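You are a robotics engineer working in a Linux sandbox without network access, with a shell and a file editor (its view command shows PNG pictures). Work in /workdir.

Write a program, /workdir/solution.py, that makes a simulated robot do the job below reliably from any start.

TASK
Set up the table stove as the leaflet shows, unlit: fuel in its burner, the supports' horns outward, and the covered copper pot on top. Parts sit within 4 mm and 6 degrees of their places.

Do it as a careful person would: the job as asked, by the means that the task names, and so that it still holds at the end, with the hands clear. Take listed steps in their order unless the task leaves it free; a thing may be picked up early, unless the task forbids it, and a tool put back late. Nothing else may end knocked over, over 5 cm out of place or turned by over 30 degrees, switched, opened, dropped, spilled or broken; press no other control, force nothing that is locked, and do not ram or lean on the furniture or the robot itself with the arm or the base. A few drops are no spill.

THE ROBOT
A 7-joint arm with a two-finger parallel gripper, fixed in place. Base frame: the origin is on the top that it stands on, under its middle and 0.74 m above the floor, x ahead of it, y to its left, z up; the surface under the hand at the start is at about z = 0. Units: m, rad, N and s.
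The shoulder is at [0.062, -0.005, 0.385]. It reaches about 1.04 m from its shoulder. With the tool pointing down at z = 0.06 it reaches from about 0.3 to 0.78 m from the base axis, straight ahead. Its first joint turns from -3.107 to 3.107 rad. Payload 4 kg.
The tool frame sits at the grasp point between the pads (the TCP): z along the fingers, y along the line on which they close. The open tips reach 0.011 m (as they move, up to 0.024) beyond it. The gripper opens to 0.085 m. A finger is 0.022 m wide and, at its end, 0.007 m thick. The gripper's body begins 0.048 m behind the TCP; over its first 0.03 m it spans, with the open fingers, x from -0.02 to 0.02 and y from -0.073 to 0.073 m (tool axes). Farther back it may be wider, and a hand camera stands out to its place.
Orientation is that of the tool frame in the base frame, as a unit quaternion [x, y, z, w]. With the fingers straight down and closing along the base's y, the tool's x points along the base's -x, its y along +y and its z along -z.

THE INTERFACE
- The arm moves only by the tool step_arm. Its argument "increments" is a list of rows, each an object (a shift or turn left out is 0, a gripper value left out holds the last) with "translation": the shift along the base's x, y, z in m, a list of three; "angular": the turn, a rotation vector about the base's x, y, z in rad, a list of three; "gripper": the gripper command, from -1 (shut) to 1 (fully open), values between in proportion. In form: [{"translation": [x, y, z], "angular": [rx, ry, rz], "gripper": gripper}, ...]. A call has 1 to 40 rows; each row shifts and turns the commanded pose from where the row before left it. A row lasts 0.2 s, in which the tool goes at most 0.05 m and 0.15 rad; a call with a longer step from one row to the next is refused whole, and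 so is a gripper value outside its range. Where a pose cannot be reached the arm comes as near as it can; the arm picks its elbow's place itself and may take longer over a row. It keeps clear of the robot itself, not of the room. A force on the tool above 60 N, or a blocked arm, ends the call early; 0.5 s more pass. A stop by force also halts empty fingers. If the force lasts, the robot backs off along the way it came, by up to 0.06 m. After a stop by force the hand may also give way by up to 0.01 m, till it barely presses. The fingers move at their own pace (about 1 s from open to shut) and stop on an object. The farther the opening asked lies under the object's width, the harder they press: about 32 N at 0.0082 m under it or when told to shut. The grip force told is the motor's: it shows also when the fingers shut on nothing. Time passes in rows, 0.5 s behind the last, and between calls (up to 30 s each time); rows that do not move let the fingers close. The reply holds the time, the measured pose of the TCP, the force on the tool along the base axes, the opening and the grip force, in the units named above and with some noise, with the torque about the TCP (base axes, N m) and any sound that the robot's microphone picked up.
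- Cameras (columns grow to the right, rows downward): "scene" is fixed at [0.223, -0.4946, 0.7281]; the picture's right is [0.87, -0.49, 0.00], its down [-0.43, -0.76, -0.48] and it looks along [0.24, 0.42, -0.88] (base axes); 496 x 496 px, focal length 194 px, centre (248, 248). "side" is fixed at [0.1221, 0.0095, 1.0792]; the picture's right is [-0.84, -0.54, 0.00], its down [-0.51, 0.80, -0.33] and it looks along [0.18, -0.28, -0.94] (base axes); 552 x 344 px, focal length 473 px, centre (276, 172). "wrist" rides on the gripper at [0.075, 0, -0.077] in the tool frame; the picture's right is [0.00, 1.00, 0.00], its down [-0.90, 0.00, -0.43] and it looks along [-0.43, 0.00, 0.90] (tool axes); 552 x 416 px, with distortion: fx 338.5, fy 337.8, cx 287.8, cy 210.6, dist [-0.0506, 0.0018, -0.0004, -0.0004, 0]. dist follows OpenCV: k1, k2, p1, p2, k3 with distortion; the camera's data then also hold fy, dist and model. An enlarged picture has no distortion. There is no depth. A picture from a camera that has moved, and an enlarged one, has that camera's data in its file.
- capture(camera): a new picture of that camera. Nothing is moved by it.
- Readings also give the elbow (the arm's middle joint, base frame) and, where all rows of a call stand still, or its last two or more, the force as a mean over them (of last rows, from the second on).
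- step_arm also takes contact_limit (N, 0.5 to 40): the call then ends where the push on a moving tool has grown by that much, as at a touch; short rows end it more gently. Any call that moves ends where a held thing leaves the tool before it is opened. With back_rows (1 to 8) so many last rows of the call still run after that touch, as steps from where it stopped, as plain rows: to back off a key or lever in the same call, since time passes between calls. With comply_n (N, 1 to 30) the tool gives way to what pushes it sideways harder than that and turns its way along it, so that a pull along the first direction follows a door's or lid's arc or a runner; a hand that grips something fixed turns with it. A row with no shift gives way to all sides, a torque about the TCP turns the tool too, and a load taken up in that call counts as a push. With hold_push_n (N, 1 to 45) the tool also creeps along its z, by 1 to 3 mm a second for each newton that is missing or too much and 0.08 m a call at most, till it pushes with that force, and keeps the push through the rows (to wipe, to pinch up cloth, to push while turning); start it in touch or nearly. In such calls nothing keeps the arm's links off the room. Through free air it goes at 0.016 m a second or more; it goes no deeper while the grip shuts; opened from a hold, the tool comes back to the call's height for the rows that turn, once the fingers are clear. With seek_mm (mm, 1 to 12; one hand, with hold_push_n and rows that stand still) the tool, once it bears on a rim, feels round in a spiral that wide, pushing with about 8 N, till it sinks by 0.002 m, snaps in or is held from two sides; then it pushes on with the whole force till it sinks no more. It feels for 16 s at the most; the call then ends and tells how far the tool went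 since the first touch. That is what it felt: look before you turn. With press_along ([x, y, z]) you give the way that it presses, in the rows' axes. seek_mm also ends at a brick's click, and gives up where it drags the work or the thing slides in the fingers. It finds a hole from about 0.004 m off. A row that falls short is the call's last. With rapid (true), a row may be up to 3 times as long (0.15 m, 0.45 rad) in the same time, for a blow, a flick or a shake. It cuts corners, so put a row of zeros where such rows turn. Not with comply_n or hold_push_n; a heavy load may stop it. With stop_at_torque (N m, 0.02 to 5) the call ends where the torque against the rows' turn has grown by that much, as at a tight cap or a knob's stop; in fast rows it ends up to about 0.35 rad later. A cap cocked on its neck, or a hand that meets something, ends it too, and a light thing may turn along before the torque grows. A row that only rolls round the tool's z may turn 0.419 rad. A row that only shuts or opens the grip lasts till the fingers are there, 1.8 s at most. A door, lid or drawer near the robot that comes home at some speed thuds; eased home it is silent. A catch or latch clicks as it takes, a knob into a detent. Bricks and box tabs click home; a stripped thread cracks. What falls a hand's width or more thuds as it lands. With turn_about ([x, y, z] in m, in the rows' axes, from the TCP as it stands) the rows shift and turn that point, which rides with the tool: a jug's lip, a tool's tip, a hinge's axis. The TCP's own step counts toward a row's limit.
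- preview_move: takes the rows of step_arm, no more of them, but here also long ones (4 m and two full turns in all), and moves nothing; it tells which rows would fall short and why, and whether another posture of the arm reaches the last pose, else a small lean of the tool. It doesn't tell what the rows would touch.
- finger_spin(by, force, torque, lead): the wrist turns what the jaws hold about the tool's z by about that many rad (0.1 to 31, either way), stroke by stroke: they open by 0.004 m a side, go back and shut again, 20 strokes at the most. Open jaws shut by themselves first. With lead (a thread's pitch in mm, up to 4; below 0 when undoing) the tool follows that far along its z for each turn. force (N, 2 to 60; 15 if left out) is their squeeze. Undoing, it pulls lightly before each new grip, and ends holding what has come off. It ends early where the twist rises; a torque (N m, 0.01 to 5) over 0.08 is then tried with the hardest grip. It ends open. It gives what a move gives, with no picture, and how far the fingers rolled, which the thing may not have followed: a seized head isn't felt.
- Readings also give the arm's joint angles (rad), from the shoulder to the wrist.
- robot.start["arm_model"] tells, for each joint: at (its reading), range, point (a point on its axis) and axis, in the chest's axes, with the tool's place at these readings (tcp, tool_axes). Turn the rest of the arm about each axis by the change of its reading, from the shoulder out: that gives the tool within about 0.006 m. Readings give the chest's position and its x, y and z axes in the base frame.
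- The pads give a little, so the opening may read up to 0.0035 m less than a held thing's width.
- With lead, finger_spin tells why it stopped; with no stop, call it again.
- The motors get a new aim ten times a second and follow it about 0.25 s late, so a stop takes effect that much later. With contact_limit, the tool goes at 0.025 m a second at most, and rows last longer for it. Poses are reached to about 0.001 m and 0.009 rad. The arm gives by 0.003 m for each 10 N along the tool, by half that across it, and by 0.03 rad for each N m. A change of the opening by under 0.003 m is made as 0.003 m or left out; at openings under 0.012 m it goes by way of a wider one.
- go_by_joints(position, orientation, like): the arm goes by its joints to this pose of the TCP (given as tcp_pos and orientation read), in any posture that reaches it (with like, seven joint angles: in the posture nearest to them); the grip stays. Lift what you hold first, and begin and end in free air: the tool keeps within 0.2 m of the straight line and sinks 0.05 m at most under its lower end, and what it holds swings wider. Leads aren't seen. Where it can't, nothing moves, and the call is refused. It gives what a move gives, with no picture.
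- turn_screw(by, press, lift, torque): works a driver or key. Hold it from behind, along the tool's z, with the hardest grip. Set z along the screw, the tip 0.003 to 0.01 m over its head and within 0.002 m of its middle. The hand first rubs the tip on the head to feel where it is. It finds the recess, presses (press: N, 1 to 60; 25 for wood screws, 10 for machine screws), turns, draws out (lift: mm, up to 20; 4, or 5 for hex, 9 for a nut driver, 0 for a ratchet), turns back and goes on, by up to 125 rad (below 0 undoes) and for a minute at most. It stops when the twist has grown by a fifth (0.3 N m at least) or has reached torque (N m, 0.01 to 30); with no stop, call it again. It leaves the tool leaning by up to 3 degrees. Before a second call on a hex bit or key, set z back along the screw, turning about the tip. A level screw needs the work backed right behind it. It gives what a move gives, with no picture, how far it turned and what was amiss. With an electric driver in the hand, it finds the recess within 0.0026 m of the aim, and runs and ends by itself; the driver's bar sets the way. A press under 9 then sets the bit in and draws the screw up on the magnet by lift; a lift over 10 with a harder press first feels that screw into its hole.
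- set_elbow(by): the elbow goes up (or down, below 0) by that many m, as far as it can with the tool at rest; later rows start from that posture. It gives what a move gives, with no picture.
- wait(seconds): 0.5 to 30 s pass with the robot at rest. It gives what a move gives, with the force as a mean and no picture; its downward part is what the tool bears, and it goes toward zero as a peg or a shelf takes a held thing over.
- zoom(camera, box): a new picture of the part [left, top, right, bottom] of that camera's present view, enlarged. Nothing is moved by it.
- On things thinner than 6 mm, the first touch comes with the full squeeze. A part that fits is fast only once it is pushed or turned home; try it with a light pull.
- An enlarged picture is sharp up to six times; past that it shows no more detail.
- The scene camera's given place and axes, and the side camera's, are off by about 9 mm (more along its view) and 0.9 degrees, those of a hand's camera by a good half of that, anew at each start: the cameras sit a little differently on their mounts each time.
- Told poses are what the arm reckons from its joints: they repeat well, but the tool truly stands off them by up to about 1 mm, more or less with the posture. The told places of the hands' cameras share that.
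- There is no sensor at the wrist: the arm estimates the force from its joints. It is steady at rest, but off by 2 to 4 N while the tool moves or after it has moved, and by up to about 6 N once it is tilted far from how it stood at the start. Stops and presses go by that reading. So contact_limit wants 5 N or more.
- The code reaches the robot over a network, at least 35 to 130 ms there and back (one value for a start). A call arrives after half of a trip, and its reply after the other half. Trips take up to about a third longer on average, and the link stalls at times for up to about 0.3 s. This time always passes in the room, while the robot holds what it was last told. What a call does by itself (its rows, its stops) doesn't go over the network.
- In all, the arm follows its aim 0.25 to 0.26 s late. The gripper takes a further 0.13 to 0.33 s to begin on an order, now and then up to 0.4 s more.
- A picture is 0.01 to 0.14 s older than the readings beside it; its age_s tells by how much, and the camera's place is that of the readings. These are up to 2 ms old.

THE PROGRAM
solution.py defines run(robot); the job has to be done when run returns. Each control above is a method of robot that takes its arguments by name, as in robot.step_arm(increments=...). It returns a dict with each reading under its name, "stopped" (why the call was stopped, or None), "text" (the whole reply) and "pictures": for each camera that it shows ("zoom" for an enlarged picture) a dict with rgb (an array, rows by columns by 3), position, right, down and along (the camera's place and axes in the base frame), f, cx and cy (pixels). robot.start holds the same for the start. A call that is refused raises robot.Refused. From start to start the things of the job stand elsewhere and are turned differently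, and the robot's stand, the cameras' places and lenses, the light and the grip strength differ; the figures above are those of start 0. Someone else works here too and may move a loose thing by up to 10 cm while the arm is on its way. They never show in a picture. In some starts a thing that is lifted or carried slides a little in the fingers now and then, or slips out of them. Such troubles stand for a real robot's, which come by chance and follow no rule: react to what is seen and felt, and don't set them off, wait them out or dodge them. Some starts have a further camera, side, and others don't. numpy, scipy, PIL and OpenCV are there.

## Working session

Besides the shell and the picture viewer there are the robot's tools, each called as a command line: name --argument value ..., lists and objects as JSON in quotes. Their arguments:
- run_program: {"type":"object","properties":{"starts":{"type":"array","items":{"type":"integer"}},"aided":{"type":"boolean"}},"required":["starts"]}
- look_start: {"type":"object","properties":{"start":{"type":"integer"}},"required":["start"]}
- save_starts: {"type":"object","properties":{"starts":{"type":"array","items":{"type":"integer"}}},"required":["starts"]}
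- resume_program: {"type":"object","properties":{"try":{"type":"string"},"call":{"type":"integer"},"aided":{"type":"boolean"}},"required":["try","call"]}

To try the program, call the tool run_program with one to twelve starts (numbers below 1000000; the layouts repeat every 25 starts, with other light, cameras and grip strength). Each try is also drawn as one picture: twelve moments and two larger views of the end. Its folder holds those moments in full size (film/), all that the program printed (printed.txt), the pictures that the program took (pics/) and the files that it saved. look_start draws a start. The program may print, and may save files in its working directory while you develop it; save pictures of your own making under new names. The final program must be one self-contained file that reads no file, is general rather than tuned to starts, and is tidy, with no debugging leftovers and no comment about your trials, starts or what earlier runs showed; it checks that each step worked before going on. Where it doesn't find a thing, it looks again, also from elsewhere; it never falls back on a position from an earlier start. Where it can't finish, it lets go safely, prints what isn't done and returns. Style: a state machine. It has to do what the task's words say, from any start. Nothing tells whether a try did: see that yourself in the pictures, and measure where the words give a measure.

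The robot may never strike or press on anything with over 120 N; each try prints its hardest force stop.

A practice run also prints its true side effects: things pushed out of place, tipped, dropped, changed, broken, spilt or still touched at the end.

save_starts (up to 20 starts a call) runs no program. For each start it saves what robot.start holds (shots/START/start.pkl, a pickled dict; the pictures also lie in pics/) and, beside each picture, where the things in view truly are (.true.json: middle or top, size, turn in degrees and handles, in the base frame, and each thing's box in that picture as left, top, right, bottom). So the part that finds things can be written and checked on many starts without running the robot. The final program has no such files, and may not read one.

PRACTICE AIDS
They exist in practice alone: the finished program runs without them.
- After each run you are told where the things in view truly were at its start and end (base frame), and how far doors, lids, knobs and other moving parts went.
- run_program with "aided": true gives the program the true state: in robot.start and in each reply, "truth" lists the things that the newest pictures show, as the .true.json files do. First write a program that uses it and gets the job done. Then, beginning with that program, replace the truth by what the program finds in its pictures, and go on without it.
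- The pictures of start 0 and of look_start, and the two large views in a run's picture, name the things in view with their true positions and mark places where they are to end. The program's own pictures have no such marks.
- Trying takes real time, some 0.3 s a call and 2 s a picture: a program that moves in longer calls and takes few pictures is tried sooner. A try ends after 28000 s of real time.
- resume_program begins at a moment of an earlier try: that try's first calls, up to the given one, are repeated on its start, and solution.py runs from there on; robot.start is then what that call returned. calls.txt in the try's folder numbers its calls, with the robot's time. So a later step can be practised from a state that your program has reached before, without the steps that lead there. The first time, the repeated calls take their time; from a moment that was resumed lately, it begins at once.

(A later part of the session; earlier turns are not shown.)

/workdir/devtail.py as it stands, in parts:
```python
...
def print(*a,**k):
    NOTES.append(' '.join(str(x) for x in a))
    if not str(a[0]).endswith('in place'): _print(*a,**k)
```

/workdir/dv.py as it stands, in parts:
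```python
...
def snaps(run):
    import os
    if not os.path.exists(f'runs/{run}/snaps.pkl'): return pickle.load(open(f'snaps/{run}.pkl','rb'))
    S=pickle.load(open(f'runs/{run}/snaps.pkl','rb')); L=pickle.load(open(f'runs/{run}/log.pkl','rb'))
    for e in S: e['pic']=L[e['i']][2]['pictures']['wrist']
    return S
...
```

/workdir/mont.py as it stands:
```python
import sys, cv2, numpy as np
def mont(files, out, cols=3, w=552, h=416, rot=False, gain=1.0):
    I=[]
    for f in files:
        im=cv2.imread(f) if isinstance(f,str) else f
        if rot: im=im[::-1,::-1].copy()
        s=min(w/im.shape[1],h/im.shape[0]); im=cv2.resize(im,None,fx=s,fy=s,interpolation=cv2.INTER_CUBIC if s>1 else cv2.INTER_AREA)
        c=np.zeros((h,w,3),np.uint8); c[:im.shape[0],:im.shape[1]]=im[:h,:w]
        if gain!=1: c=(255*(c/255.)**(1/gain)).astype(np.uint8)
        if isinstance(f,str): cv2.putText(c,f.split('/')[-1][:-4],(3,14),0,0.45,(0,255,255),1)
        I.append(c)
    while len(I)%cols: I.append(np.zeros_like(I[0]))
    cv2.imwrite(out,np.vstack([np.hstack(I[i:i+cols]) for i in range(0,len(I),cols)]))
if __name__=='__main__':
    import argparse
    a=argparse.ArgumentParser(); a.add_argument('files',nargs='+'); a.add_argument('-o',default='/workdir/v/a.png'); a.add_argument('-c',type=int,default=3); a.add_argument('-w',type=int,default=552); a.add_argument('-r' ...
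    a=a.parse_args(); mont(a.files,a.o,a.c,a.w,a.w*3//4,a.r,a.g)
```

```bash
cd /workdir && sed -n 301,600p src/f_job.py
```

```text
                cost += awkwardness(pose, joints, self.arm.joints)
                options += [(cost + further, (pose, shift)) for further, shift in sorted(shifts, key=first)[:5]]

        def rate(option):
            pose, shift = option
            ends = [at(z=45) @ pose, at(*shift) @ pose, at(*shift) @ at(z=45) @ pose]
            if any(posture(end) is None for end in ends):
                return np.inf
            return tightness(min(clearance(along_way(hand_points(0), pose, end), others).min() for end in ends), 2)

        return cheapest(options, rate, 8)[0]

    def plan_release(self, places, rise, hold, joints_before, things, enough):
        """The best of several places, each given with its cost, for a part that comes down from `rise` above it."""
        options, least = [], 1 if self.hold is None else -1
        for cost, place in places:
            pose = place @ inverse(hold)
            joints = self.joints_at(pose) if pose[2, 2] < -0.3 else None
            if joints is not None:
                options.append((cost + awkwardness(pose, joints, joints_before), place))

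        def rate(place):
            pose = place @ inverse(hold)
            above, behind = at(z=rise) @ pose, pose @ at(z=-APPROACH)
            if posture(above) is None or posture(behind) is None:
                return np.inf
            ways = [along_way(hand_points(round(self.step.width)), above, pose),
                    along_way(hand_points(round(self.step.opening)), behind, pose)]
            return tightness(clearance(np.vstack(ways), things).min(), least)

        return cheapest(options, rate, enough)

    def plan_place(self, hold, joints_before, things, enough):
        places = [(0, self.stove.pose @ seat) for seat in self.seats()]
        return self.plan_release(places, self.step.entry + 30, hold, joints_before, things, enough)

    def plan_rest(self, hold, joints_before, things, enough, upright=False):
        shape = self.step.shape
        spots = [spot for spot in self.bare_spots[-4:]
                 if all(thing.distance(spot + circle(shape.reach, 12, 10)[:, :3]).min() > 8 for thing in things)]
        places = resting_places(shape, rests(shape, 0)[:1 if upright else None], hold, spots)
        return self.plan_release(places, 45, hold, joints_before, things, enough)

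    # ------------------------------------------------------------ states

    def survey(self):
        """Finds the base, and looks over the table to both sides of it."""
        side, ahead = 90 * np.sign(self.arm.joints[6]), self.ahead + (0, -0.6, 0.6)[self.setbacks % 3]
        self.stove = None
        views = [self.look_at(around_arm(450, ahead), 600, side)]
        views += [View(self.arm.picture(name)) for name in self.fixed_cameras]
        quality, base = max((detect(view, BASE, UPRIGHT, self.things(), around_arm(400, ahead), 600) for view in views), key=first)
        if quality < FAIR:
            raise Trouble('the stove base is not to be seen')
        self.stove = base
        angles = azimuth(base.middle) + np.array([-0.6, 0, 0.6])
        for angle in angles if angles[1] > ahead else angles[::-1]:
            self.look_at(around_arm(450, angle), 600, side)
        return self.measure

    def measure(self):
        """Learns from the base how the camera truly sits on the hand, then finds the leaflet and the parts."""
        side = np.sign(self.arm.joints[6])
        base, close = self.stove, []
        for spin, slant in ((90, 0), (30, 25), (-30, 0), (-120, 25)):
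            view = self.look_at(base.middle, 270, side * spin, slant)
            _, seen = detect(view, BASE, UPRIGHT, [], base.middle, 130)
            if seen is None:
                raise Trouble('the stove base is not where it was')
            seen.pose = turned_like(seen.pose, base.pose)
            trials = [fit([view], Thing(BASE, at(*(lift * unit(view.eye - seen.middle))) @ seen.pose), [], at(*seen.middle),
                          [8, 8, 8, 0.01, 0.01, 0.04], (12, 8, 5, 3, 2)) for lift in (-16, 0, 16)]
            best = max(trials, key=lambda trial: view.edge_match(trial, []))
            if not close:
                base.pose = seen.pose
            view.pose = base.pose @ inverse(best.pose) @ view.pose
            close.append(view)
        camera = calibrate(close, base, self.camera)
        if min(view.edge_match(base, []) for view in close) < GOOD:
            raise Trouble('the views of the base disagree')
        self.camera = camera
        for view in self.views:
            view.pose = view.tool @ camera
        self.leaflet = detect_leaflet(self.views, base)
        if self.leaflet is None:
            raise Trouble('the leaflet is not to be seen')
        self.fixtures += [self.leaflet, Thing(WALLS, self.leaflet.pose)]
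        base.pose = turned_like(base.pose, self.leaflet.pose)
        for shape in (POT, LID, RING, SPREADER, CUP, BLOCK):
            self.loose[shape] = self.best_detection(self.views, shape, UPRIGHT, base.middle, 620)
        self.rack = self.best_detection(self.views, rack_with(self.full_slots), UPRIGHT, base.middle, 450)
        return self.choose

    def choose(self):
        if not self.steps:
            return self.finish
        return self.pick if self.source else self.find

    def find(self):
        """Looks for the step's part: round the place where it was last, then all over the table."""
        spins = np.roll([90, 0, -90, 60, -30], -self.setbacks) * np.sign(self.arm.joints[6])
        lookouts = [] if self.last_seen is None else [(self.last_seen, 380, spin) for spin in spins[:2]]
        lookouts += [(around_arm(420, azimuth(self.stove.middle) + angle), 520, spins[0]) for angle in (0, 0.55, 1, -0.55, -1)]
        self.arm.grip(OPEN)
        for target, distance, spin in lookouts:
            view = self.look_at(self.table_spot(target, 120), distance, spin)
            self.review(view)
            thing = self.inspect(view, target, distance)
            if thing and not self.from_rack and self.seat_of(thing) is not None:
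                self.part = thing
                return self.tick_off
            if thing:
                self.source = thing
                return self.pick
        raise Trouble(f'the {self.step.shape.name} is not to be seen', 3)

    def drag(self):
        """Draws a part that the fingers can't get round into the open, with their shut tips pressed on it."""
        part = self.source
        plan = None if self.from_rack else self.plan_drag(part)
        if plan is None:
            self.source = None
            raise Trouble(f'no way to take the {self.step.shape.name}', 3)
        pose, shift = plan
        self.arm.grip(0)
        self.travel(at(z=45) @ pose)
        self.source, self.last_seen = None, part.middle + shift
        self.lower(49, 8)
        self.arm.slide(at(*shift) @ self.arm.pose, pace=4, hold_push_n=8, press_along=[0, 0, -1])
        self.slide(at(z=45) @ self.arm.pose)
        raise Trouble(f'the {self.step.shape.name} had to be drawn into the open')

    def pick(self):
        """Brings the open fingers round the part, following it by sight, then grips and lifts it."""
        source, from_rack = self.source, self.from_rack
        slot = min(self.full_slots, key=lambda slot: length((source.pose @ slot)[:2, 3])) if from_rack else UPRIGHT
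        other_slots = [other for other in self.full_slots if other is not slot]
        for _ in range(4):
            part, self.last_seen = Thing(self.step.shape, source.pose @ slot), source.middle
            grasp, step = self.choose_grasp(part), self.step
            if grasp is None:
                return self.drag
            self.arm.grip(step.opening)
            planned = part.pose @ grasp
            self.travel(planned @ at(z=-APPROACH))
            view = self.look()
            if not self.confirm(view, source):
                self.source = None
                raise Trouble(f'the {step.shape.name} is not where it was')
            self.review(view, source)
            part.pose = source.pose @ slot
            beside = [Thing(rack_with(other_slots), source.pose)] if from_rack else self.things(source)
            if step.shape is SUPPORT and part.pose[2, 2] > 0.85:
                fit([view], part, beside, part.pose, [1, 1, 0, 0.015, 0.005, 0.015], (4, 3, 2))
            pose = part.pose @ grasp
            way = along_way(hand_points(round(step.opening)), pose @ at(z=-APPROACH), pose)
            if alike(pose, planned, 12, 9 * DEG) and clearance(way, self.things()).min() > 0.5:
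                break
        else:
            raise Trouble(f'no steady sight of the {step.shape.name}')
        self.slide(pose @ at(z=15 - APPROACH))
        self.arm.slide(pose, pace=5, contact_limit=10)
        if not alike(self.arm.pose, pose, 4, 3 * DEG):
            raise Trouble(f'the fingers do not get round the {step.shape.name}')
        view = self.look()
        fit([view], part, beside, at(*part.middle), [1, 1, 0, 0, 0, 0.005])
        self.debug = view.edge_match(part, beside), inverse(pose) @ part.pose @ grasp
        if view.edge_match(part, beside) < POOR:
            raise Trouble(f'the {step.shape.name} is not between the fingers')
        self.arm.grip(0)
        if not self.is_gripping():
            raise Trouble(f'the fingers missed the {step.shape.name}')
        if from_rack:
            self.full_slots, self.rack.shape = other_slots, rack_with(other_slots)
        else:
            self.source = None
        if part.bottom < 3:
            self.bare_spots.append(part.middle * [1, 1, 0])
        x, _, z = (inverse(self.arm.pose) @ part.pose @ grasp)[:3, 3]
        self.part, self.hold = part, at(x, 0, z) @ inverse(grasp)
        self.slide(at(z=35) @ self.arm.pose, pace=10)
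        self.measure_hold(self.look())
        return self.place

    def place(self):
        """Carries the part over its seat, lines it up by sight and lowers it by touch."""
        step = self.step
        seat, _ = self.plan_place(self.hold, self.arm.joints, self.things(), 5)
        if seat is None:
            return self.regrasp
        seat = self.centre @ inverse(self.stove.pose) @ seat
        self.travel(at(z=step.entry + 28) @ self.stove.pose @ seat @ inverse(self.hold))
        for height in (12, 7):
            view, hold = self.look(), self.hold
            if self.measure_hold(view) < POOR:
                return self.regrasp
            if not alike(hold, self.hold, 4, 4 * DEG):
                raise Trouble(f'the {step.shape.name} has shifted in the fingers')
            target = self.see_stove(view) @ seat @ at(*NUDGES[self.misses % len(NUDGES)])
            self.slide(at(z=step.entry + height) @ target @ inverse(self.hold), pace=8)
        for height in (4, 3, 2, 2):
            self.slide(at(z=step.entry + height) @ target @ inverse(self.hold), pace=8)
            if length((self.arm.pose @ self.hold - target)[:2, 3]) < step.play:
                break
        for push in (9, 14):
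            aim = min(self.height_over(target), 0) - 4
            self.lower(self.height_over(target) - aim, push)
            self.mind_grip()
            if aim + 1.5 < self.height_over(target) < 2:
                break
        if self.height_over(target) > step.caught:
            self.misses += 1
            raise Trouble(f'the {step.shape.name} stops {self.height_over(target):.0f} mm short')
        self.part.pose = self.stove.pose @ seat
        self.let_go()
        return self.check

    def regrasp(self):
        self.put_down()
        raise Trouble(f'the {self.step.shape.name} has to be taken anew')

    def check(self):
        """Sees whether the part that was let go sits in its place."""
        step, view = self.step, self.look()
        seat = inverse(self.stove.pose) @ self.part.pose
        both = Thing(self.stove.shape.plus(step.shape, seat), self.stove.pose)
        fit([view], both, self.things(self.stove), both.pose @ at(z=PLATE_TOP), [2, 2, 1, 0.004, 0.004, 0.01])
        seen, others = Thing(step.shape, both.pose @ seat), [Thing(self.stove.shape, both.pose), *self.things(self.stove)]
        fit([view], seen, others, seen.pose, [2, 2, 0.5, 0.02, 0.02, 0.03])
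        self.part.pose = self.stove.pose @ inverse(both.pose) @ seen.pose
        self.debug = inverse(both.pose @ seat) @ seen.pose, view.edge_match(seen, others), view.colour_match(seen, others)[0]
        if view.edge_match(seen, others) < FAIR or self.seat_of(self.part) is None:
            raise Trouble(f'the {step.shape.name} is not in its place')
        return self.tick_off

    def tick_off(self):
        """Counts the part to the stove. Pot and lid go half way from the stove's middle to that of the part under them."""
        shape, seat = self.step.shape, self.seat_of(self.part)
        shift = (inverse(self.stove.pose) @ self.part.pose - seat)[:2, 3]
        self.stove.shape = self.stove.shape.plus(shape, at(*shift) @ seat)
        self.centre = at(*shift / 2) if shape in (RING, POT) else np.eye(4)
        self.taken_seats.append(seat)
        print(f'{shape.name}: in place')
        self.steps.pop(0)
        self.last_seen, self.setbacks, self.misses = None, 0, 0
        return self.choose

    def recover(self):
        """Gets clear after a setback, and takes the job up again where it stands."""
        if self.leaflet is None:
            return self.survey
        if self.hold is not None and self.is_gripping():
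            self.slide(at(z=25) @ self.arm.pose)
            return self.place
        self.back_off()
        return self.choose

    def back_off(self):
        if self.hold is not None:
            self.last_seen, self.hold = apply(self.arm.pose @ self.hold, self.part.shape.middle), None
        if self.steps:
            self.arm.grip(self.step.opening)
        if clearance(apply(self.arm.pose, self.tool_points()), self.things()) < 35:
            self.slide(self.arm.pose @ at(z=-50))

    def put_aside(self):
        """Gives up, and leaves what the hand holds on a bare spot."""
        if self.hold is not None and self.is_gripping():
            self.slide(at(z=25) @ self.arm.pose)
            self.put_down()
        return self.back_off

    def let_down(self):
        """Gives up, and sets what the hand holds down where it is."""
        if self.hold is not None and self.is_gripping():
            self.lower(Thing(self.part.shape, self.arm.pose @ self.hold).bottom + 5, 8)
            self.let_go()
        return self.back_off

    def finish(self):
        self.slide(at(z=60) @ self.arm.pose)


def run(robot):
    Job(robot).run()
```

```bash
cd /workdir && cat dv.py show.py t_find.py t_plan.py t_why.py notes.py sub.py; ls runs
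```

```text
import pickle, time, sys
from prog import *
from mont import mont
np.set_printoptions(precision=2,suppress=True,linewidth=200)
FULL=rack_with(RACK_SLOTS)
SH={s.name:s for s in (BASE,CUP,BLOCK,SPREADER,SUPPORT,RING,POT,LID,RACK,LEAFLET)}
def tool_of(r):
    T=at(*np.multiply(r['tcp_pos'],1000)); T[:3,:3]=Rotation.from_quat(r['orientation']).as_matrix(); return T
def view_of(e,table=TABLE_GREEN,mount=np.eye(4)): return View(e['pic'],table,mount,tool_of(e['r']),1000*e['r']['width'])
def true_things(truths):
    out={}
    for tr in truths:
        for t in tr or []:
            if t['name'] in SH:
                c=np.multiply(t['centre'],1000); s=SH[t['name']]
                z=t['foot_top_z'][0]*1000
                if s is SUPPORT and abs(z-6.5)<1: z=6.5
                out[(t['name'],round(c[0]/8),round(c[1]/8))]=Thing(s,at(c[0],c[1],z)@turn(z=t['yaw']*DEG+(np.pi/2 if s in (LEAFLET,RACK) else 0)))
    return list(out.values())
def draw(view,things,others=(),k=2,crop=None,gamma=1.5,match=True):
    im=(255*(np.clip(view.rgb[...,::-1],0,255)/255)**(1/gamma)).astype(np.uint8)
    im=cv2.resize(im,None,fx=k,fy=k,interpolation=cv2.INTER_CUBIC)
    E=[view.edge_points(t,[o for o in list(things)+list(others) if o is not t]) for t in things]; P=np.vstack([e[0] for e in E]); N=np.vstack([e[1] for e in E]); a,c=view.match(P,N,2.5); c=c*4; U=view.pixels(P)
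    for u,n,a_,c_ in zip(U,N,a,c):
        col=(0,255,0) if c_>2 and abs(a_)<1 else (0,255,255) if c_>2 else (0,0,255)
        cv2.circle(im,tuple(np.round(((u+0.5)*k-0.5)*16).astype(int)),12,col,-1,cv2.LINE_AA,4)
    if crop is not None and len(U):
        m=((U.min(0)+U.max(0))/2*k).astype(int); h=int(max((U.max(0)-U.min(0)).max()/2*k+crop,20))
        im=im[max(m[1]-h,0):m[1]+h,max(m[0]-h,0):m[0]+h]
    return im
def dataset():
    "start -> (views, true things), with calibrated mounts"
    cal=pickle.load(open('cal.pkl','rb')); D={}
    for s in cal:
        f=f'runs/010_start{s}/log.pkl' if s>2 else 'runs/008_start2/log.pkl'
        L=pickle.load(open(f,'rb')); L=[e for e in L if e['tag'] in('base','survey','cup','block','spreader','ring','lid','pot')]
        V=[]; table=view_of(L[0]).table
        for e in L:
            v=view_of(e,table); v.pose=v.told@cal[s][0]; v.tag=e['tag']; v.mount=cal[s][0]; v.truth=true_things([e['truth']]); V.append(v)
        T=true_things([e['truth'] for e in L])
        for t in T:
            if t.shape is BASE: t.pose=cal[s][1]
        D[s]=V,T
    return D
SH.update({s.name:s for s in (STAND,POST,WALLS)}); SH['wall']=WALLS
def thing_of(t):
    s=SH[t[0]]
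    for n,p in t[2]: s=s.plus(SH[n],p)
    return Thing(s,t[1])
def snap_view(e): return View(e['pic'],e['table'],e['tool'],e['camera'],e['width'])
def snaps(run):
    import os
    if not os.path.exists(f'runs/{run}/snaps.pkl'): return pickle.load(open(f'snaps/{run}.pkl','rb'))
    S=pickle.load(open(f'runs/{run}/snaps.pkl','rb')); L=pickle.load(open(f'runs/{run}/log.pkl','rb'))
    for e in S: e['pic']=L[e['i']][2]['pictures']['wrist']
    return S
def six(T): return np.r_[T[:3,3],rotation_of(T)/DEG].round(1)

class FakeArm: pass
def job_of(e):
    j=Job.__new__(Job); T=[thing_of(t) for t in e['things']]
    j.fixtures=[t for t in T if t.shape.name in('robot stand','post','walls','leaflet')]; j.leaflet=next(t for t in T if t.shape is LEAFLET); j.barred=[]; j.stand=j.fixtures[0]
    j.stove=next(t for t in T if t.shape.name=='stove base'); j.rack=next((t for t in T if t.shape.name=='support holder'),None)
    j.loose={t.shape:t for t in T if t not in j.fixtures+[j.stove,j.rack]}
    placed=next(t for t in e['things'] if t[0]=='stove base')[2]
    j.steps=list(STEPS[len(placed):]); j.full_slots=[s for s in RACK_SLOTS if any(np.allclose(s,f) for f in e['full'])]
    j.taken_seats=[s for s in STOVE_SLOTS if any(n=='pot support' and length((p-s)[:3,3])<10 for n,p in placed)]
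    j.hold=e['hold']; j.part=None if j.hold is None else Thing(j.step.shape,e['tool']@j.hold)
    j.arm=FakeArm(); j.arm.pose,j.arm.joints,j.arm.width=e['tool'],e['joints'],e['width']
    j.camera,j.table,j.last_seen,j.setbacks,j.misses,j.centre=e['camera'],e['table'],e['last'],0,0,np.eye(4)
    j.bare_spots=e.get('bare',[])
    if e.get('sw')==BY_FACES.width: j.steps[0]=BY_FACES
    return j
"show.py RUN:i,j .. : the known things (and the held part) drawn on these captures"
from dv import *
import os
if os.path.exists('v/a.png'): os.remove('v/a.png')
I=[]; k=int(os.environ.get('K',1)); crop=os.environ.get('CROP')
for a in sys.argv[1:]:
    run,ii=a.split(':'); S={e['i']:e for e in snaps(run)}
    for i in eval('np.r_['+ii+']'):
        i=min(n for n in S if n>=i); e=S[i]; j=job_of(e); v=snap_view(e)
        T=[t for t in j.things() if t not in j.fixtures]; nxt=S.get(min([n for n in S if n>i] or [i]))
        part=None if j.hold is None else Thing(j.step.shape,e['tool']@(nxt['hold'] if nxt['hold'] is not None else j.hold))
        im=draw(v,[part],T,k=k,crop=int(crop),gamma=1.8) if crop and part else draw(v,T+([part] if part else []),k=k,gamma=1.8)
        im=np.ascontiguousarray(im); cv2.putText(im,run[9:]+' #%d %s'%(i,e['state']),(3,16),0,.6,(0,255,255),2); I.append(im)
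mont(I,'v/a.png',3,552,416)
from dv import *
import os
if os.path.exists('v/a.png'): os.remove('v/a.png')
I=[]
def find_offline(run,p,S=None,quiet=False):
    S=S or {e['i']:e for e in snaps(run)}; F=[i for i in S if S[i]['state']=='find']
    i=min(f for f in F if f>=int(p.split('+')[0])); k=int(p.split('+')[1]) if '+' in p else F[F.index(i)+1]
    e=S[i]; j=job_of(e); V=[snap_view(x).muting([j.stove,*j.movables()]) for x in (e,S[k])]; t0=time.time()
    seen=j.sightings(V[0],j.last_seen*[1,1,0],380)
    print(run,i,k,[(round(float(q),2),t.middle.round().astype(int).tolist()) for q,_,t in seen[:3]],len(seen),'%.1fs'%(time.time()-t0))
    if not seen: return j,None,V
    seen=sorted(seen+j.sightings(V[1],seen[0][2].middle,60),key=first,reverse=True)
    R=sorted(locate(V,seen,j.things()),key=first,reverse=True); U=[]
    for q,t in R:
        if len(U)<(1 if quiet else 2) and not any(alike(t.pose,u.pose,8,.3) for u in U): U.append(t); print('   ',round(q,2),t.middle.round(),t.pose[2,:3].round(2),[(round(float(x.edge_match(t,j.things())),2),round(float(x.colour_match(t,j.things())[0][0]),2)) for x in V],'%.1fs'%(time.time()-t0))
    return j,R[0][1],V
if __name__=='__main__':
  for a in sys.argv[1:]:
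    run,ii=a.split(':'); S={e['i']:e for e in snaps(run)}
    if not ii: print(run,[i for i in S if S[i]['state']=='find']); continue
    for p in ii.split(','):
        j,t,V=find_offline(run,p,S)
        if t: I+=[draw(x,[t],j.things(),k=3,crop=50) for x in V]; pickle.dump((run,p,t.pose),open(f'snaps/pose_{run}_{p}.pk','wb'))
  if I: mont(I,'v/a.png',4 if len(I)<9 else 6,270,270)
from dv import *
import glob
def tell(j,part):
    j.source=part; t0=time.time()
    if not j.bare_spots: j.bare_spots=[part.middle*[1,1,0],apply(j.stove.pose,np.array([-190,40,0]))]
    g=j.choose_grasp(part)
    if g is not None:
        p=part.pose@g; J=posture(p); seat,_=j.plan_place(inverse(g),J,j.things(part),5); rest,_=j.plan_rest(inverse(g),J,j.things(part),8)
        print('   grasp w',j.step.width,'tilt',round(np.arccos(-p[2,2])/DEG),'pad z',apply(g,np.array([0,0,10])).round(),'place' if seat is not None else 'rest %s'%rest[2,:3].round(1),'%.1fs'%(time.time()-t0))
    t0=time.time(); d=j.plan_drag(part); print('   drag',None if d is None else (six(d[0]),d[1].round()),'%.1fs'%(time.time()-t0))
if __name__=='__main__':
  for f in sorted(glob.glob('snaps/pose_*.pk')):
    run,p,pose=pickle.load(open(f,'rb')); S={e['i']:e for e in snaps(run)}; e=S[min(i for i in S if S[i]['state']=='find' and i>=int(p.split('+')[0]))]
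    j=job_of(e); print(run,p); tell(j,Thing(j.step.shape,pose))
from dv import *
import collections
def why(j,part):
  j.source=part; things=j.things(); others=j.things(part)
  if not j.bare_spots: j.bare_spots=[part.middle*[1,1,0],apply(j.stove.pose,np.array([-190,40,0]))]
  for step in (BY_EDGES,BY_FACES) if part.shape is SUPPORT else (j.step,):
    j.steps[0]=step; C=collections.Counter()
    for g in (grasps(step,step.tilts,step.pinch) if part.pose[2,2]>.85 else fallen_grasps(step,part)):
        p=part.pose@g; J=j.joints_at(p); tl=int(round(np.arccos(-g[2,2])/DEG/15)*15)
        if J is None: C[tl,'ik']+=1; continue
        way=along_way(hand_points(round(step.opening)),p@at(z=-APPROACH),p)
        if posture(p@at(z=-APPROACH)) is None or posture(at(z=60)@p) is None: C[tl,'ik2']+=1; continue
        c=clearance(way,things).min()
        if c<1.5: C[tl,'hit '+('table' if way[...,2].min()==c else min(things,key=lambda t:t.distance(way.reshape(-1,3)).min()).shape.name)+' %.0f'%c]+=1; continue
        C[tl,'place' if j.plan_place(inverse(g),J,others,1)[0] is not None else 'stand' if j.plan_rest(inverse(g),J,others,1,True)[0] is not None else 'rest' if j.plan_rest(inverse(g),J,others,1)[0] is not None else 'nowhere']+=1
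    print('   ',step.width,' '.join('%d:%s*%d'%(*k,v) for k,v in sorted(C.items())))
if __name__=='__main__':
  for a in sys.argv[1:]:
    run,p,pose=pickle.load(open(f'snaps/pose_{a}.pk','rb')); S={e['i']:e for e in snaps(run)}; e=S[min(i for i in S if S[i]['state']=='find' and i>=int(p.split('+')[0]))]
    j=job_of(e); print(run,p,pose[:3,2]); why(j,Thing(j.step.shape,pose))
"nt.py RUN..: the notable lines of the notes"
import sys,re,ast
for r in sys.argv[1:]:
    print('==',r); P=[];C=[];H=[];S=[]
    for l in open(r+'/notes.txt').read().split('\n'):
        m=re.search(r'\[[^\]]*\]',l)
        v=ast.literal_eval(m.group(0)) if m and ',' in m.group(0) and 'found' not in l else None
        if ' hold ' in l:
            q=float(l.split("q ")[1].split()[0]); H.append(q)
            if max(map(abs,v))>1.5 or q<.45: print(l)
        elif l.startswith('   stove'):
            q=float(l.split('q ')[1]); S.append(q)
            if max(map(abs,v))>1.3 or q<.5: print(l)
        elif ' at [' in l:
            if max(abs(v[0]),abs(v[1]))>1.5 or v[2]<-2.5: print(l)
        elif ' check ' in l:
            C.append(l.split('] [')[1][:-1].split()[0])
            if max(map(abs,v))>1.6: print(l)
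        elif ' picked ' in l:
            P.append(l.split(' [')[0].split()[-1])
            if max(map(abs,v))>1.6: print(l)
        elif 'touch' in l or l.endswith('in place'): pass
        else: print(l[:170])
    print(' pick',' '.join(P),'\n check',' '.join(C),'\n hold min',min(H or [0]),'stove min',min(S or [0]))
def sub(f,a,b,n=1):
    s=open('src/'+f).read(); assert s.count(a)>=1,(f,a); assert n!=1 or s.count(a)==1,(f,a,s.count(a)); open('src/'+f,'w').write(s.replace(a,b))
def between(f,a,b,new):
    s=open('src/'+f).read(); i=s.index(a); j=s.index(b,i); open('src/'+f,'w').write(s[:i]+new+s[j:])
003_start0
004_start0
005_start2
006_start2
007_start2
008_start2
009_start5
010_start25
010_start26
010_start27
010_start28
010_start29
010_start30
010_start31
010_start32
010_start33
010_start34
010_start35
010_start36
011_start2
012_start2
013_start11
013_start14
013_start22
013_start4
013_start5
013_start6
014_start101
014_start103
014_start107
014_start108
014_start109
014_start11
014_start110
014_start112
014_start113
014_start115
014_start116
014_start14
015_start0
015_start103
015_start107
015_start109
015_start11
015_start17
015_start18
015_start19
015_start20
015_start21
015_start23
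015_start24
016_start201
016_start202
016_start204
016_start205
016_start206
016_start208
016_start210
016_start212
017_start226
017_start227
017_start229
017_start231
017_start233
017_start235
017_start237
017_start240
```

```bash
cd /workdir && python3 - <<'E'
import json,glob
for s in range(25):
    f=sorted(glob.glob(f'shots/{s}/pics/*scene*.true.json'))
    if not f: print(s,'none'); continue
    T=json.load(open(f[0])); T=T if isinstance(T,list) else T.get('things',T)
    print(s,[round(t['yaw']) for t in T if t['name']=='pot support'],[round(t['yaw']) for t in T if t['name']=='support holder'],end=' | ')
E
python3 notes.py runs/017_start226 | cut -c1-150 | head -70
```

```text
0 [-92, -92, -92, -92] [] | 1 [-81, -81, -81, -81] [-171] | 2 [59, 59, 59, 59] [-31] | 3 [31, 31, 31, 31] [-59] | 4 [89, 89, 89, 89] [] | 5 [-19, -19, -19, -19] [] | 6 [25, 25, 25, 25] [-65] | 7 [105, 105, 105, 105] [15] | 8 [119, 119, 119, 119] [] | 9 [-32, -32, -32, -32] [] | 10 [-6, -6, -6, -6] [-96] | 11 [24, 24, 24, 24] [] | 12 [115, 115, 115, 115] [25] | 13 [79, 79, 79, 79] [-11] | 14 [-143, -143, -143, -143] [127] | 15 [-140, -140, -140, -140] [130] | 16 [76, 76, 76, 76] [] | 17 [4, 4, 4, 4] [] | 18 [14, 14, 14, 14] [-76] | 19 [-8, -8, -8, -8] [] | 20 [97, 97, 97, 97] [7] | 21 [15, 15, 15, 15] [] | 22 [52, 52, 52, 52] [] | 23 [60, 60, 60, 60] [] | 24 [103, 103, 103, 103] [13] | == runs/017_start226
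camera [5.3, -8.5, 1.1, 0.3, 0.5, 0.1] found 7
place: the pot support stops 16 mm short
place: the pot support stops 16 mm short
place: the pot support stops 15 mm short
place: the pot support stops 16 mm short
place: the pot support stops 15 mm short
#167 check [-2.0, -0.1, 0.0, 0.2, -0.1, 0.1] [0.57 0.37]
pick: the pot support is not between the fingers
#204 PRACTICE DROP pot support [-52.5, -112.6, 123.8]
place: the pot support has slipped
#213 found ['0.82 255 -142 15 up 1.00 0.00 0.00']
#225 REFUSED go_by_joints it found no way there; nothing moved [-0.17  0.78  0.    2.32  1.69  0.78  0.05]
#226 REFUSED go_by_joints it found no way there; nothing moved [-0.37  0.8  -0.28  2.32  1.68  0.98  0.08]
#227 REFUSED go_by_joints it found no way there; nothing moved [0.04 0.8  0.28 2.32 1.7  0.58 0.01]
#228 REFUSED go_by_joints it found no way there; nothing moved [-0.6   0.88 -0.6   2.32  1.69  1.23  0.11]
#229 REFUSED go_by_joints it found no way there; nothing moved [ 0.27  0.88  0.6   2.32  1.76  0.34 -0.07]
place: the arm finds no way there
#231 REFUSED go_by_joints it found no way there; nothing moved [-0.17  0.78  0.    2.32  1.69  0.78  0.05]
#232 REFUSED go_by_joints it found no way there; nothing moved [-0.37  0.8  -0.28  2.32  1.68  0.98  0.08]
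#233 REFUSED go_by_joints it found no way there; nothing moved [0.04 0.8  0.28 2.32 1.7  0.58 0.01]
#234 REFUSED go_by_joints it found no way there; nothing moved [-0.6   0.88 -0.6   2.32  1.69  1.23  0.11]
#235 REFUSED go_by_joints it found no way there; nothing moved [ 0.27  0.88  0.6   2.32  1.76  0.34 -0.07]
place: the arm finds no way there
#237 REFUSED go_by_joints it found no way there; nothing moved [-0.17  0.78  0.    2.32  1.69  0.78  0.05]
#238 REFUSED go_by_joints it found no way there; nothing moved [-0.37  0.8  -0.28  2.32  1.68  0.98  0.08]
#239 REFUSED go_by_joints it found no way there; nothing moved [0.04 0.8  0.28 2.32 1.7  0.58 0.01]
#240 REFUSED go_by_joints it found no way there; nothing moved [-0.6   0.88 -0.6   2.32  1.69  1.23  0.11]
#241 REFUSED go_by_joints it found no way there; nothing moved [ 0.27  0.88  0.6   2.32  1.76  0.34 -0.07]
place: the arm finds no way there
#243 REFUSED go_by_joints it found no way there; nothing moved [-0.17  0.78  0.    2.32  1.69  0.78  0.05]
#244 REFUSED go_by_joints it found no way there; nothing moved [-0.37  0.8  -0.28  2.32  1.68  0.98  0.08]
#245 REFUSED go_by_joints it found no way there; nothing moved [0.04 0.8  0.28 2.32 1.7  0.58 0.01]
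#246 REFUSED go_by_joints it found no way there; nothing moved [-0.6   0.88 -0.6   2.32  1.69  1.23  0.11]
#247 REFUSED go_by_joints it found no way there; nothing moved [ 0.27  0.88  0.6   2.32  1.76  0.34 -0.07]
place: the arm finds no way there
#249 REFUSED go_by_joints it found no way there; nothing moved [-0.17  0.78  0.    2.32  1.69  0.78  0.05]
#250 REFUSED go_by_joints it found no way there; nothing moved [-0.37  0.8  -0.28  2.32  1.68  0.98  0.08]
#251 REFUSED go_by_joints it found no way there; nothing moved [0.04 0.8  0.28 2.32 1.7  0.58 0.01]
#252 REFUSED go_by_joints it found no way there; nothing moved [-0.6   0.88 -0.6   2.32  1.69  1.23  0.11]
#253 REFUSED go_by_joints it found no way there; nothing moved [ 0.27  0.88  0.6   2.32  1.76  0.34 -0.07]
place: the arm finds no way there
#255 REFUSED go_by_joints it found no way there; nothing moved [-0.17  0.78  0.    2.32  1.69  0.78  0.05]
#256 REFUSED go_by_joints it found no way there; nothing moved [-0.37  0.8  -0.28  2.32  1.68  0.98  0.08]
#257 REFUSED go_by_joints it found no way there; nothing moved [0.04 0.8  0.28 2.32 1.7  0.58 0.01]
#258 REFUSED go_by_joints it found no way there; nothing moved [-0.6   0.88 -0.6   2.32  1.69  1.23  0.11]
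#259 REFUSED go_by_joints it found no way there; nothing moved [ 0.27  0.88  0.6   2.32  1.76  0.34 -0.07]
place: the arm finds no way there
#261 REFUSED go_by_joints it found no way there; nothing moved [-0.17  0.78  0.    2.32  1.69  0.78  0.05]
#262 REFUSED go_by_joints it found no way there; nothing moved [-0.37  0.8  -0.28  2.32  1.68  0.98  0.08]
#263 REFUSED go_by_joints it found no way there; nothing moved [0.04 0.8  0.28 2.32 1.7  0.58 0.01]
#264 REFUSED go_by_joints it found no way there; nothing moved [-0.6   0.88 -0.6   2.32  1.69  1.23  0.11]
#265 REFUSED go_by_joints it found no way there; nothing moved [ 0.27  0.88  0.6   2.32  1.76  0.34 -0.07]
place: the arm finds no way there
#267 REFUSED go_by_joints it found no way there; nothing moved [-0.17  0.78  0.    2.32  1.69  0.78  0.05]
#268 REFUSED go_by_joints it found no way there; nothing moved [-0.37  0.8  -0.28  2.32  1.68  0.98  0.08]
#269 REFUSED go_by_joints it found no way there; nothing moved [0.04 0.8  0.28 2.32 1.7  0.58 0.01]
#270 REFUSED go_by_joints it found no way there; nothing moved [-0.6   0.88 -0.6   2.32  1.69  1.23  0.11]
#271 REFUSED go_by_joints it found no way there; nothing moved [ 0.27  0.88  0.6   2.32  1.76  0.34 -0.07]
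place: the arm finds no way there
Not done: pot support, pot support, pot support, trivet ring, copper pot, wooden pot lid
 pick 0.85 0.89 0.81 0.29 0.26 0.85 
 check 0.97 0.91 0.9 0.57 
 hold min 0.46 stove min 0.88
```

```bash
cd /workdir && python3 - <<'E'
from dv import *
S=snaps('017_start226')
print([(e['i'],e['state'][:4]) for e in S if e['step']=='pot support'][:30])
E
grep -n -E "picked|hold" runs/017_start226/notes.txt | sed -n 10,22p
```

```text
[(92, 'pick'), (95, 'pick'), (98, 'pick'), (103, 'plac'), (105, 'plac'), (115, 'plac'), (117, 'plac'), (127, 'plac'), (129, 'plac'), (138, 'plac'), (140, 'plac'), (147, 'plac'), (149, 'plac'), (159, 'plac'), (161, 'plac'), (167, 'chec'), (171, 'pick'), (174, 'pick'), (179, 'pick'), (182, 'pick'), (187, 'pick'), (190, 'pick'), (195, 'pick'), (198, 'pick'), (201, 'pick'), (209, 'find'), (211, 'insp'), (213, 'insp'), (217, 'pick'), (220, 'pick')]
23:#72 picked flame spreader 0.81 [-0.1, 0.1, 0.0, 0.0, -0.0, 0.0]
24:#77 hold [0.0, -0.0, -0.1, 0.1, -0.0, -0.0] q 0.80 w 69.9 kept 0.80 slid 0.79
26:#79 hold [0.0, 0.0, 0.0, -0.1, -0.0, -0.0] q 0.79 w 69.9 kept 0.79 slid 0.79
33:#98 hold [0.0, -0.1, -0.1, 1.2, -0.0, -0.3] q 0.54 w 31.9 kept 0.51 slid 0.54
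34:#98 picked pot support 0.29 [0.4, -0.0, -0.1, -0.0, -0.0, -0.0]
35:#103 hold [0.0, -0.1, -0.1, 0.0, 0.0, 0.0] q 0.49 w 31.9 kept 0.46 slid 0.49
37:#105 hold [0.1, -0.1, -0.0, -0.1, 0.0, 0.1] q 0.49 w 31.9 kept 0.48 slid 0.49
45:#115 hold [-0.0, -0.0, -0.1, -0.2, -0.0, 0.1] q 0.48 w 31.9 kept 0.44 slid 0.48
47:#117 hold [0.1, -0.0, -0.0, -0.0, -0.0, 0.0] q 0.48 w 31.9 kept 0.45 slid 0.48
55:#127 hold [-0.0, 0.1, -0.1, -0.0, -0.0, 0.1] q 0.47 w 31.9 kept 0.42 slid 0.47
57:#129 hold [0.0, -0.0, -0.0, -0.0, -0.0, 0.1] q 0.47 w 31.9 kept 0.47 slid 0.47
65:#138 hold [-0.0, 0.0, -0.1, -0.0, 0.0, 0.0] q 0.48 w 31.9 kept 0.44 slid 0.48
67:#140 hold [0.0, -0.0, -0.0, -0.0, 0.0, 0.0] q 0.48 w 31.9 kept 0.45 slid 0.48
```

```bash
cd /workdir && python3 show.py 017_start226:92,95,98,103,167,171
```

```text
(no output)
```

View /workdir/v/a.png

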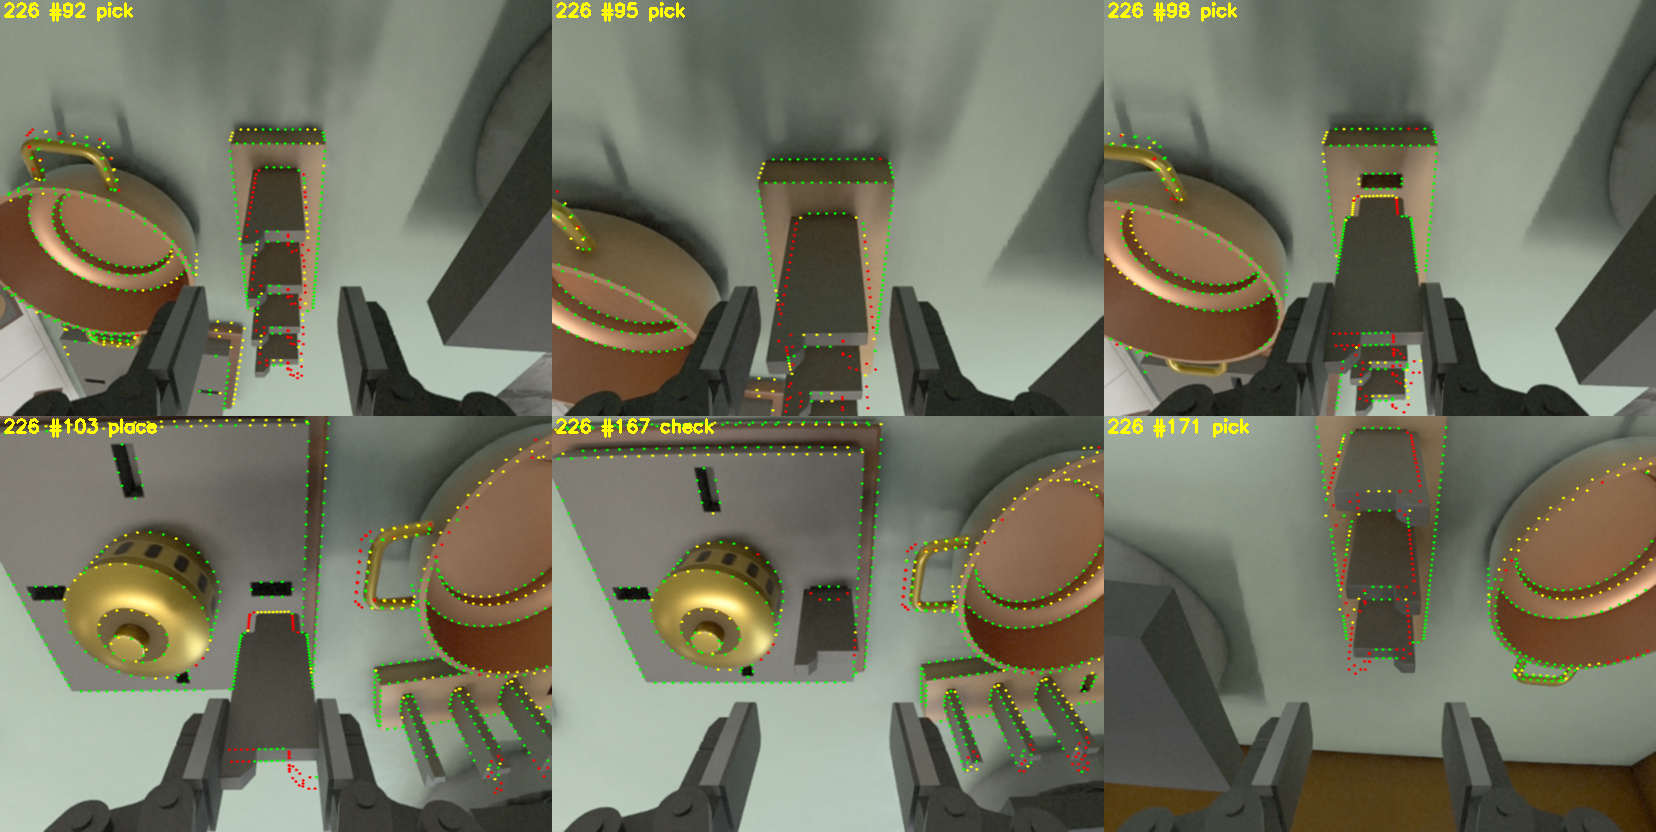

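```bash
cd /workdir && python3 - <<'E'
from dv import *
import glob
for f in sorted(glob.glob('runs/01[4-7]*/log.pkl')):
    L=pickle.load(open(f,'rb')); last=None; seen=set()
    if not isinstance(L[0],tuple): continue
    for i,(n,kw,r) in enumerate(L):
        if isinstance(r,dict) and 'joint angles' in r: last=r
        if isinstance(r,str) and n=='go_by_joints':
            key=tuple(np.round(kw['position'],2))
            if key in seen: continue
            seen.add(key); nxt=next((x for x in L[i:] if not isinstance(x[2],str)),None); ok=nxt and nxt[0]=='go_by_joints' and nxt[1]['position']==kw['position']
            print(f[5:17],i,r[:30],np.round(np.array(last['tcp_pos'])*1000),np.round(last['joint angles'],2),'->',np.round(np.array(kw['position'])*1000),np.round(kw['like'],2),'ok' if ok else 'FAIL')
E
```

```text
016_start208 224 it found no way there; nothing [ 45. 438. 307.] [ 1.35  0.38 -0.01  1.8  -0.42  0.97 -0.46] -> [ 98. 423. 407.] [ 1.49  0.42 -0.42  1.45  0.53  1.57 -2.23] ok
016_start208 229 it found no way there; nothing [281. 538. 205.] [ 1.16  0.63 -0.02  1.8   0.04  0.27 -0.02] -> [ 86. 430. 401.] [ 1.51  0.3  -0.    1.51  0.    1.33 -1.33] ok
016_start208 399 it found no way there; nothing [189. 409. 414.] [ 1.34  0.23 -0.07  1.6   0.22  1.24 -1.22] -> [ 63. 480. 401.] [ 1.56  0.42  0.    1.34  0.    1.38 -0.86] ok
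016_start212 229 it found no way there; nothing [239. 390. 412.] [ 1.41  0.41 -0.01  1.41  0.4   1.53 -2.09] -> [ 52. 429. 413.] [ 1.6   0.43 -0.41  1.42  0.53  1.59 -2.21] ok
016_start212 295 it found no way there; nothing [386. 216. 413.] [ 0.94  0.17  0.03  1.74  0.45  1.25 -1.7 ] -> [225. 354. 413.] [ 1.48  0.17 -0.    1.75  0.46  1.25 -1.71] ok
016_start212 298 it found no way there; nothing [225. 355. 413.] [ 0.87  0.24 -0.75  1.72  0.62  1.35 -1.87] -> [143. 425. 419.] [ 1.51  0.23  0.    1.57  0.2   1.26 -1.2 ] ok
017_start226 225 it found no way there; nothing [ 261. -107.  100.] [ 0.4   0.98 -0.03  2.44  1.28  0.69  2.74] -> [ 361. -270.  152.] [-0.17  0.78  0.    2.32  1.69  0.78  0.05] FAIL
017_start229 180 it found no way there; nothing [-262.  501.  161.] [ 1.5   1.03 -0.57  1.45 -0.28  0.71  1.71] -> [-37. 433. 426.] [ 1.33  0.24 -0.69  1.6   0.3   1.21 -0.78] ok
017_start229 227 it found no way there; nothing [ 95. 380. 298.] [ 1.42  0.43 -0.42  1.79  0.5   1.19 -0.96] -> [ 75. 425. 421.] [ 1.54  0.41 -0.42  1.42  0.53  1.6  -2.2 ] ok
017_start229 234 it found no way there; nothing [248. 353. 229.] [ 1.16  0.53 -0.04  1.79  0.2   0.97  0.68] -> [ 67. 435. 411.] [ 1.55  0.31  0.    1.47  0.    1.36 -1.3 ] ok
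017_start233 9 it found no way there; nothing [337. 363. 495.] [ 1.19  0.45  0.02  1.08  0.4   1.79 -1.95] -> [ 84. 456. 495.] [ 1.58  0.46 -0.36  1.09  0.54  1.84 -2.07] ok
017_start237 152 it found no way there; nothing [400. 509. 336.] [ 1.02  0.67 -0.    1.14  0.1   1.18 -0.59] -> [135. 437. 421.] [ 1.4   0.18 -0.    1.64 -0.    1.12  0.02] ok
017_start237 199 it found no way there; nothing [458. 360. 338.] [ 0.86  0.59  0.    1.29  0.24  1.27 -0.33] -> [228. 345. 415.] [ 1.46  0.15  0.    1.77  0.46  1.25 -1.7 ] ok
017_start237 206 it found no way there; nothing [382. 214. 193.] [ 0.69  0.57 -0.01  1.88  0.21  0.84  0.67] -> [145. 430. 421.] [ 1.45  0.18 -0.    1.63  0.12  1.15 -0.6 ] ok
017_start237 263 it found no way there; nothing [360. 230. 205.] [ 0.76  0.54 -0.02  1.9   0.22  0.86  0.65] -> [ 55. 420. 415.] [ 1.58  0.41 -0.43  1.45  0.52  1.59 -2.22] ok
```

```bash
cd /workdir && python3 notes.py runs/017_start235 runs/017_start240 runs/017_start231 | cut -c1-130 | grep -v REFUSED
```

```text
== runs/017_start235
camera [-0.1, 1.1, -1.8, 0.7, 0.0, -0.1] found 7
#31 hold [-0.4, 0.2, 2.0, 0.8, 0.0, 0.2] q 0.86 w 49.2 kept 0.54 slid 0.86
#121 PRACTICE DROP pot support [-171.6, -157.5, 80.7]
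place: the pot support has slipped
#132 found ['0.71 189 -595 28 up -0.94 0.12 -0.30']
regrasp: the pot support has to be taken anew
#159 step_arm stopped: stopped in row 4: the held thing left the tool; the commanded pose is now the measured one 0.0
pick: stopped in row 4: the held thing left the tool; the commanded pose is now the measured one
#170 found ['0.81 360 -263 15 up -1.00 0.00 0.00']
#201 step_arm stopped: stopped in row 4: the held thing left the tool; the commanded pose is now the measured one 0.0
pick: stopped in row 4: the held thing left the tool; the commanded pose is now the measured one
#213 found ['0.47 126 -633 50 up 0.00 0.00 1.00']
#225 PRACTICE DROP pot support [-0.2, 65.7, 121.9]
place: the pot support has slipped
#234 found ['0.81 302 -283 3 up 0.00 1.00 0.00']
regrasp: the pot support has to be taken anew
#259 hold [0.8, 0.4, 0.6, 0.1, 9.2, -0.2] q 0.61 w 32.0 kept 0.44 slid 0.61
#260 go_by_joints stopped: the held thing left the tool; the commanded pose is now the measured one 0.0
place: the pot support has slipped
#268 found ['0.72 360 -273 3 up 0.00 1.00 0.00']
#278 hold [1.0, 0.2, 0.8, 0.2, 10.7, 0.4] q 0.65 w 32.0 kept 0.50 slid 0.65
place: the pot support stops 14 mm short
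place: the pot support stops 14 mm short
place: the pot support stops 14 mm short
place: the pot support stops 14 mm short
place: the pot support stops 14 mm short
place: the pot support stops 14 mm short
place: the pot support stops 14 mm short
place: the pot support stops 13 mm short
Not done: pot support, pot support, trivet ring, copper pot, wooden pot lid
 pick 0.81 0.83 0.82 0.72 0.75 0.74 0.62 0.76 0.65 0.48 0.54 
 check 0.89 0.91 0.88 0.8 0.72 
 hold min 0.59 stove min 0.9
== runs/017_start240
camera [1.4, 0.9, -0.9, 0.5, -0.4, -0.4] found 7
#99 PRACTICE DROP pot support [0.4, -65.3, 113.8]
place: the pot support has slipped
#110 not found ['0.32 5 -455 62 up 0.00 0.00 1.00']
#116 not found ['0.40 5 -455 62 up 0.00 0.00 1.00']
#122 not found ['0.28 -4 -448 77 up 0.00 0.00 1.00']
#128 not found ['0.31 5 -455 62 up 0.00 0.00 1.00']
#134 not found ['0.44 5 -455 62 up 0.00 0.00 1.00']
#140 not found ['0.25 14 -477 37 up 0.00 1.00 0.00']
#147 not found ['0.34 6 -455 62 up 0.00 0.00 1.00']
find: the pot support is not to be seen
#157 not found ['0.37 4 -455 77 up 0.00 0.00 -1.00']
#163 not found ['0.26 4 -455 62 up 0.00 0.00 1.00']
#169 not found ['0.35 5 -455 62 up 0.00 0.00 1.00']
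#175 not found ['0.36 5 -455 62 up 0.00 0.00 1.00']
#181 not found ['0.33 5 -455 62 up 0.00 0.00 1.00']
#187 not found ['0.26 -10 -441 77 up 0.00 0.00 1.00']
#193 not found ['0.33 3 -455 77 up 0.00 0.00 1.00']
find: the pot support is not to be seen
#201 not found ['0.36 5 -455 77 up 0.00 -0.00 -1.00']
#207 not found ['0.32 5 -455 62 up 0.00 0.00 1.00']
#213 not found ['0.22 0 -448 79 up -0.39 0.02 0.92']
#219 not found ['0.37 5 -455 62 up 0.00 0.00 1.00']
#225 found ['0.47 5 -455 62 up 0.00 0.00 1.00']
#236 PRACTICE DROP pot support [-128.3, -203.8, 118.6]
place: the pot support has slipped
#246 found ['0.73 -37 -314 3 up 0.00 1.00 0.00']
#246 no grasp
drag: no way to take the pot support
#254 found ['0.70 -37 -314 3 up 0.00 1.00 0.00']
#254 no grasp
drag: no way to take the pot support
#262 found ['0.75 -37 -314 3 up 0.00 1.00 0.00']
#262 no grasp
drag: no way to take the pot support
#270 found ['0.76 -38 -314 3 up 0.00 1.00 0.00']
#270 no grasp
drag: no way to take the pot support
Not done: pot support, pot support, pot support, trivet ring, copper pot, wooden pot lid
 pick 0.77 0.85 0.75 0.64 0.76 
 check 0.91 0.88 0.91 
 hold min 0.71 stove min 0.87
== runs/017_start231
camera [5.0, -1.2, 1.1, 0.1, 0.2, 0.2] found 7
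#31 PRACTICE DROP fuel cup [-5.4, 168.5, 71.9]
place: the fuel cup has slipped
#42 found ['0.88 266 158 12 up 0.00 0.00 1.00']
pick: the fuel cup is not between the fingers
#106 step_arm stopped: stopped in row 4: the held thing left the tool; the commanded pose is now the measured one 0.0569
pick: stopped in row 4: the held thing left the tool; the commanded pose is now the measured one
#117 found ['0.92 178 39 26 up 0.00 0.00 1.00']
#150 PRACTICE DROP pot support [-57.0, -151.8, 71.8]
place: the pot support has slipped
#159 found ['0.83 365 -74 3 up 0.00 1.00 0.00']
#170 hold [3.1, -0.4, -2.1, 0.3, -3.0, 0.0] q 0.88 w 31.9 kept 0.77 slid 0.88
#222 hold [0.1, -0.0, 3.4, 0.3, -0.6, 0.1] q 0.83 w 31.9 kept 0.49 slid 0.83
#245 PRACTICE DROP pot support [-89.8, -122.2, 123.3]
place: the pot support has slipped
#254 found ['0.82 411 -166 15 up 1.00 -0.00 0.00']
pick: the pot support is not where it was
#266 found ['0.70 411 -166 15 up 1.00 0.00 0.00']
#266 no grasp
drag: the pot support had to be drawn into the open
#281 found ['0.85 404 -178 3 up 0.00 -1.00 0.00']
#281 no grasp
drag: the pot support had to be drawn into the open
#295 found ['0.82 357 -213 3 up 0.00 -1.00 0.00']
#306 hold [3.9, 0.1, -2.6, -0.3, -3.4, 0.2] q 0.88 w 31.9 kept 0.77 slid 0.88
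#311 hold [1.1, 0.1, 2.4, 0.4, 1.0, -0.3] q 0.87 w 31.9 kept 0.58 slid 0.87
#353 hold [0.1, 0.0, 0.4, -1.8, -0.3, -0.9] q 0.74 w 4.0 kept 0.41 slid 0.74
#377 go_by_joints stopped: the held thing left the tool; the commanded pose is now the measured one 0.0
place: the wooden pot lid has slipped
#387 found ['0.84 271 516 17 up 0.00 0.00 1.00']
#398 go_by_joints stopped: the held thing left the tool; the commanded pose is now the measured one 0.0
place: the wooden pot lid has slipped
#408 found ['0.83 271 520 17 up 0.00 0.00 1.00']
The stove is set up.
 pick 0.91 0.88 0.93 0.7 0.77 0.77 0.78 0.8 0.82 0.81 0.87 0.75 0.81 0.88 0.84 
 check 0.89 0.88 0.85 0.9 0.78 0.71 0.87 0.93 0.85 0.87 
 hold min 0.74 stove min 0.69
```

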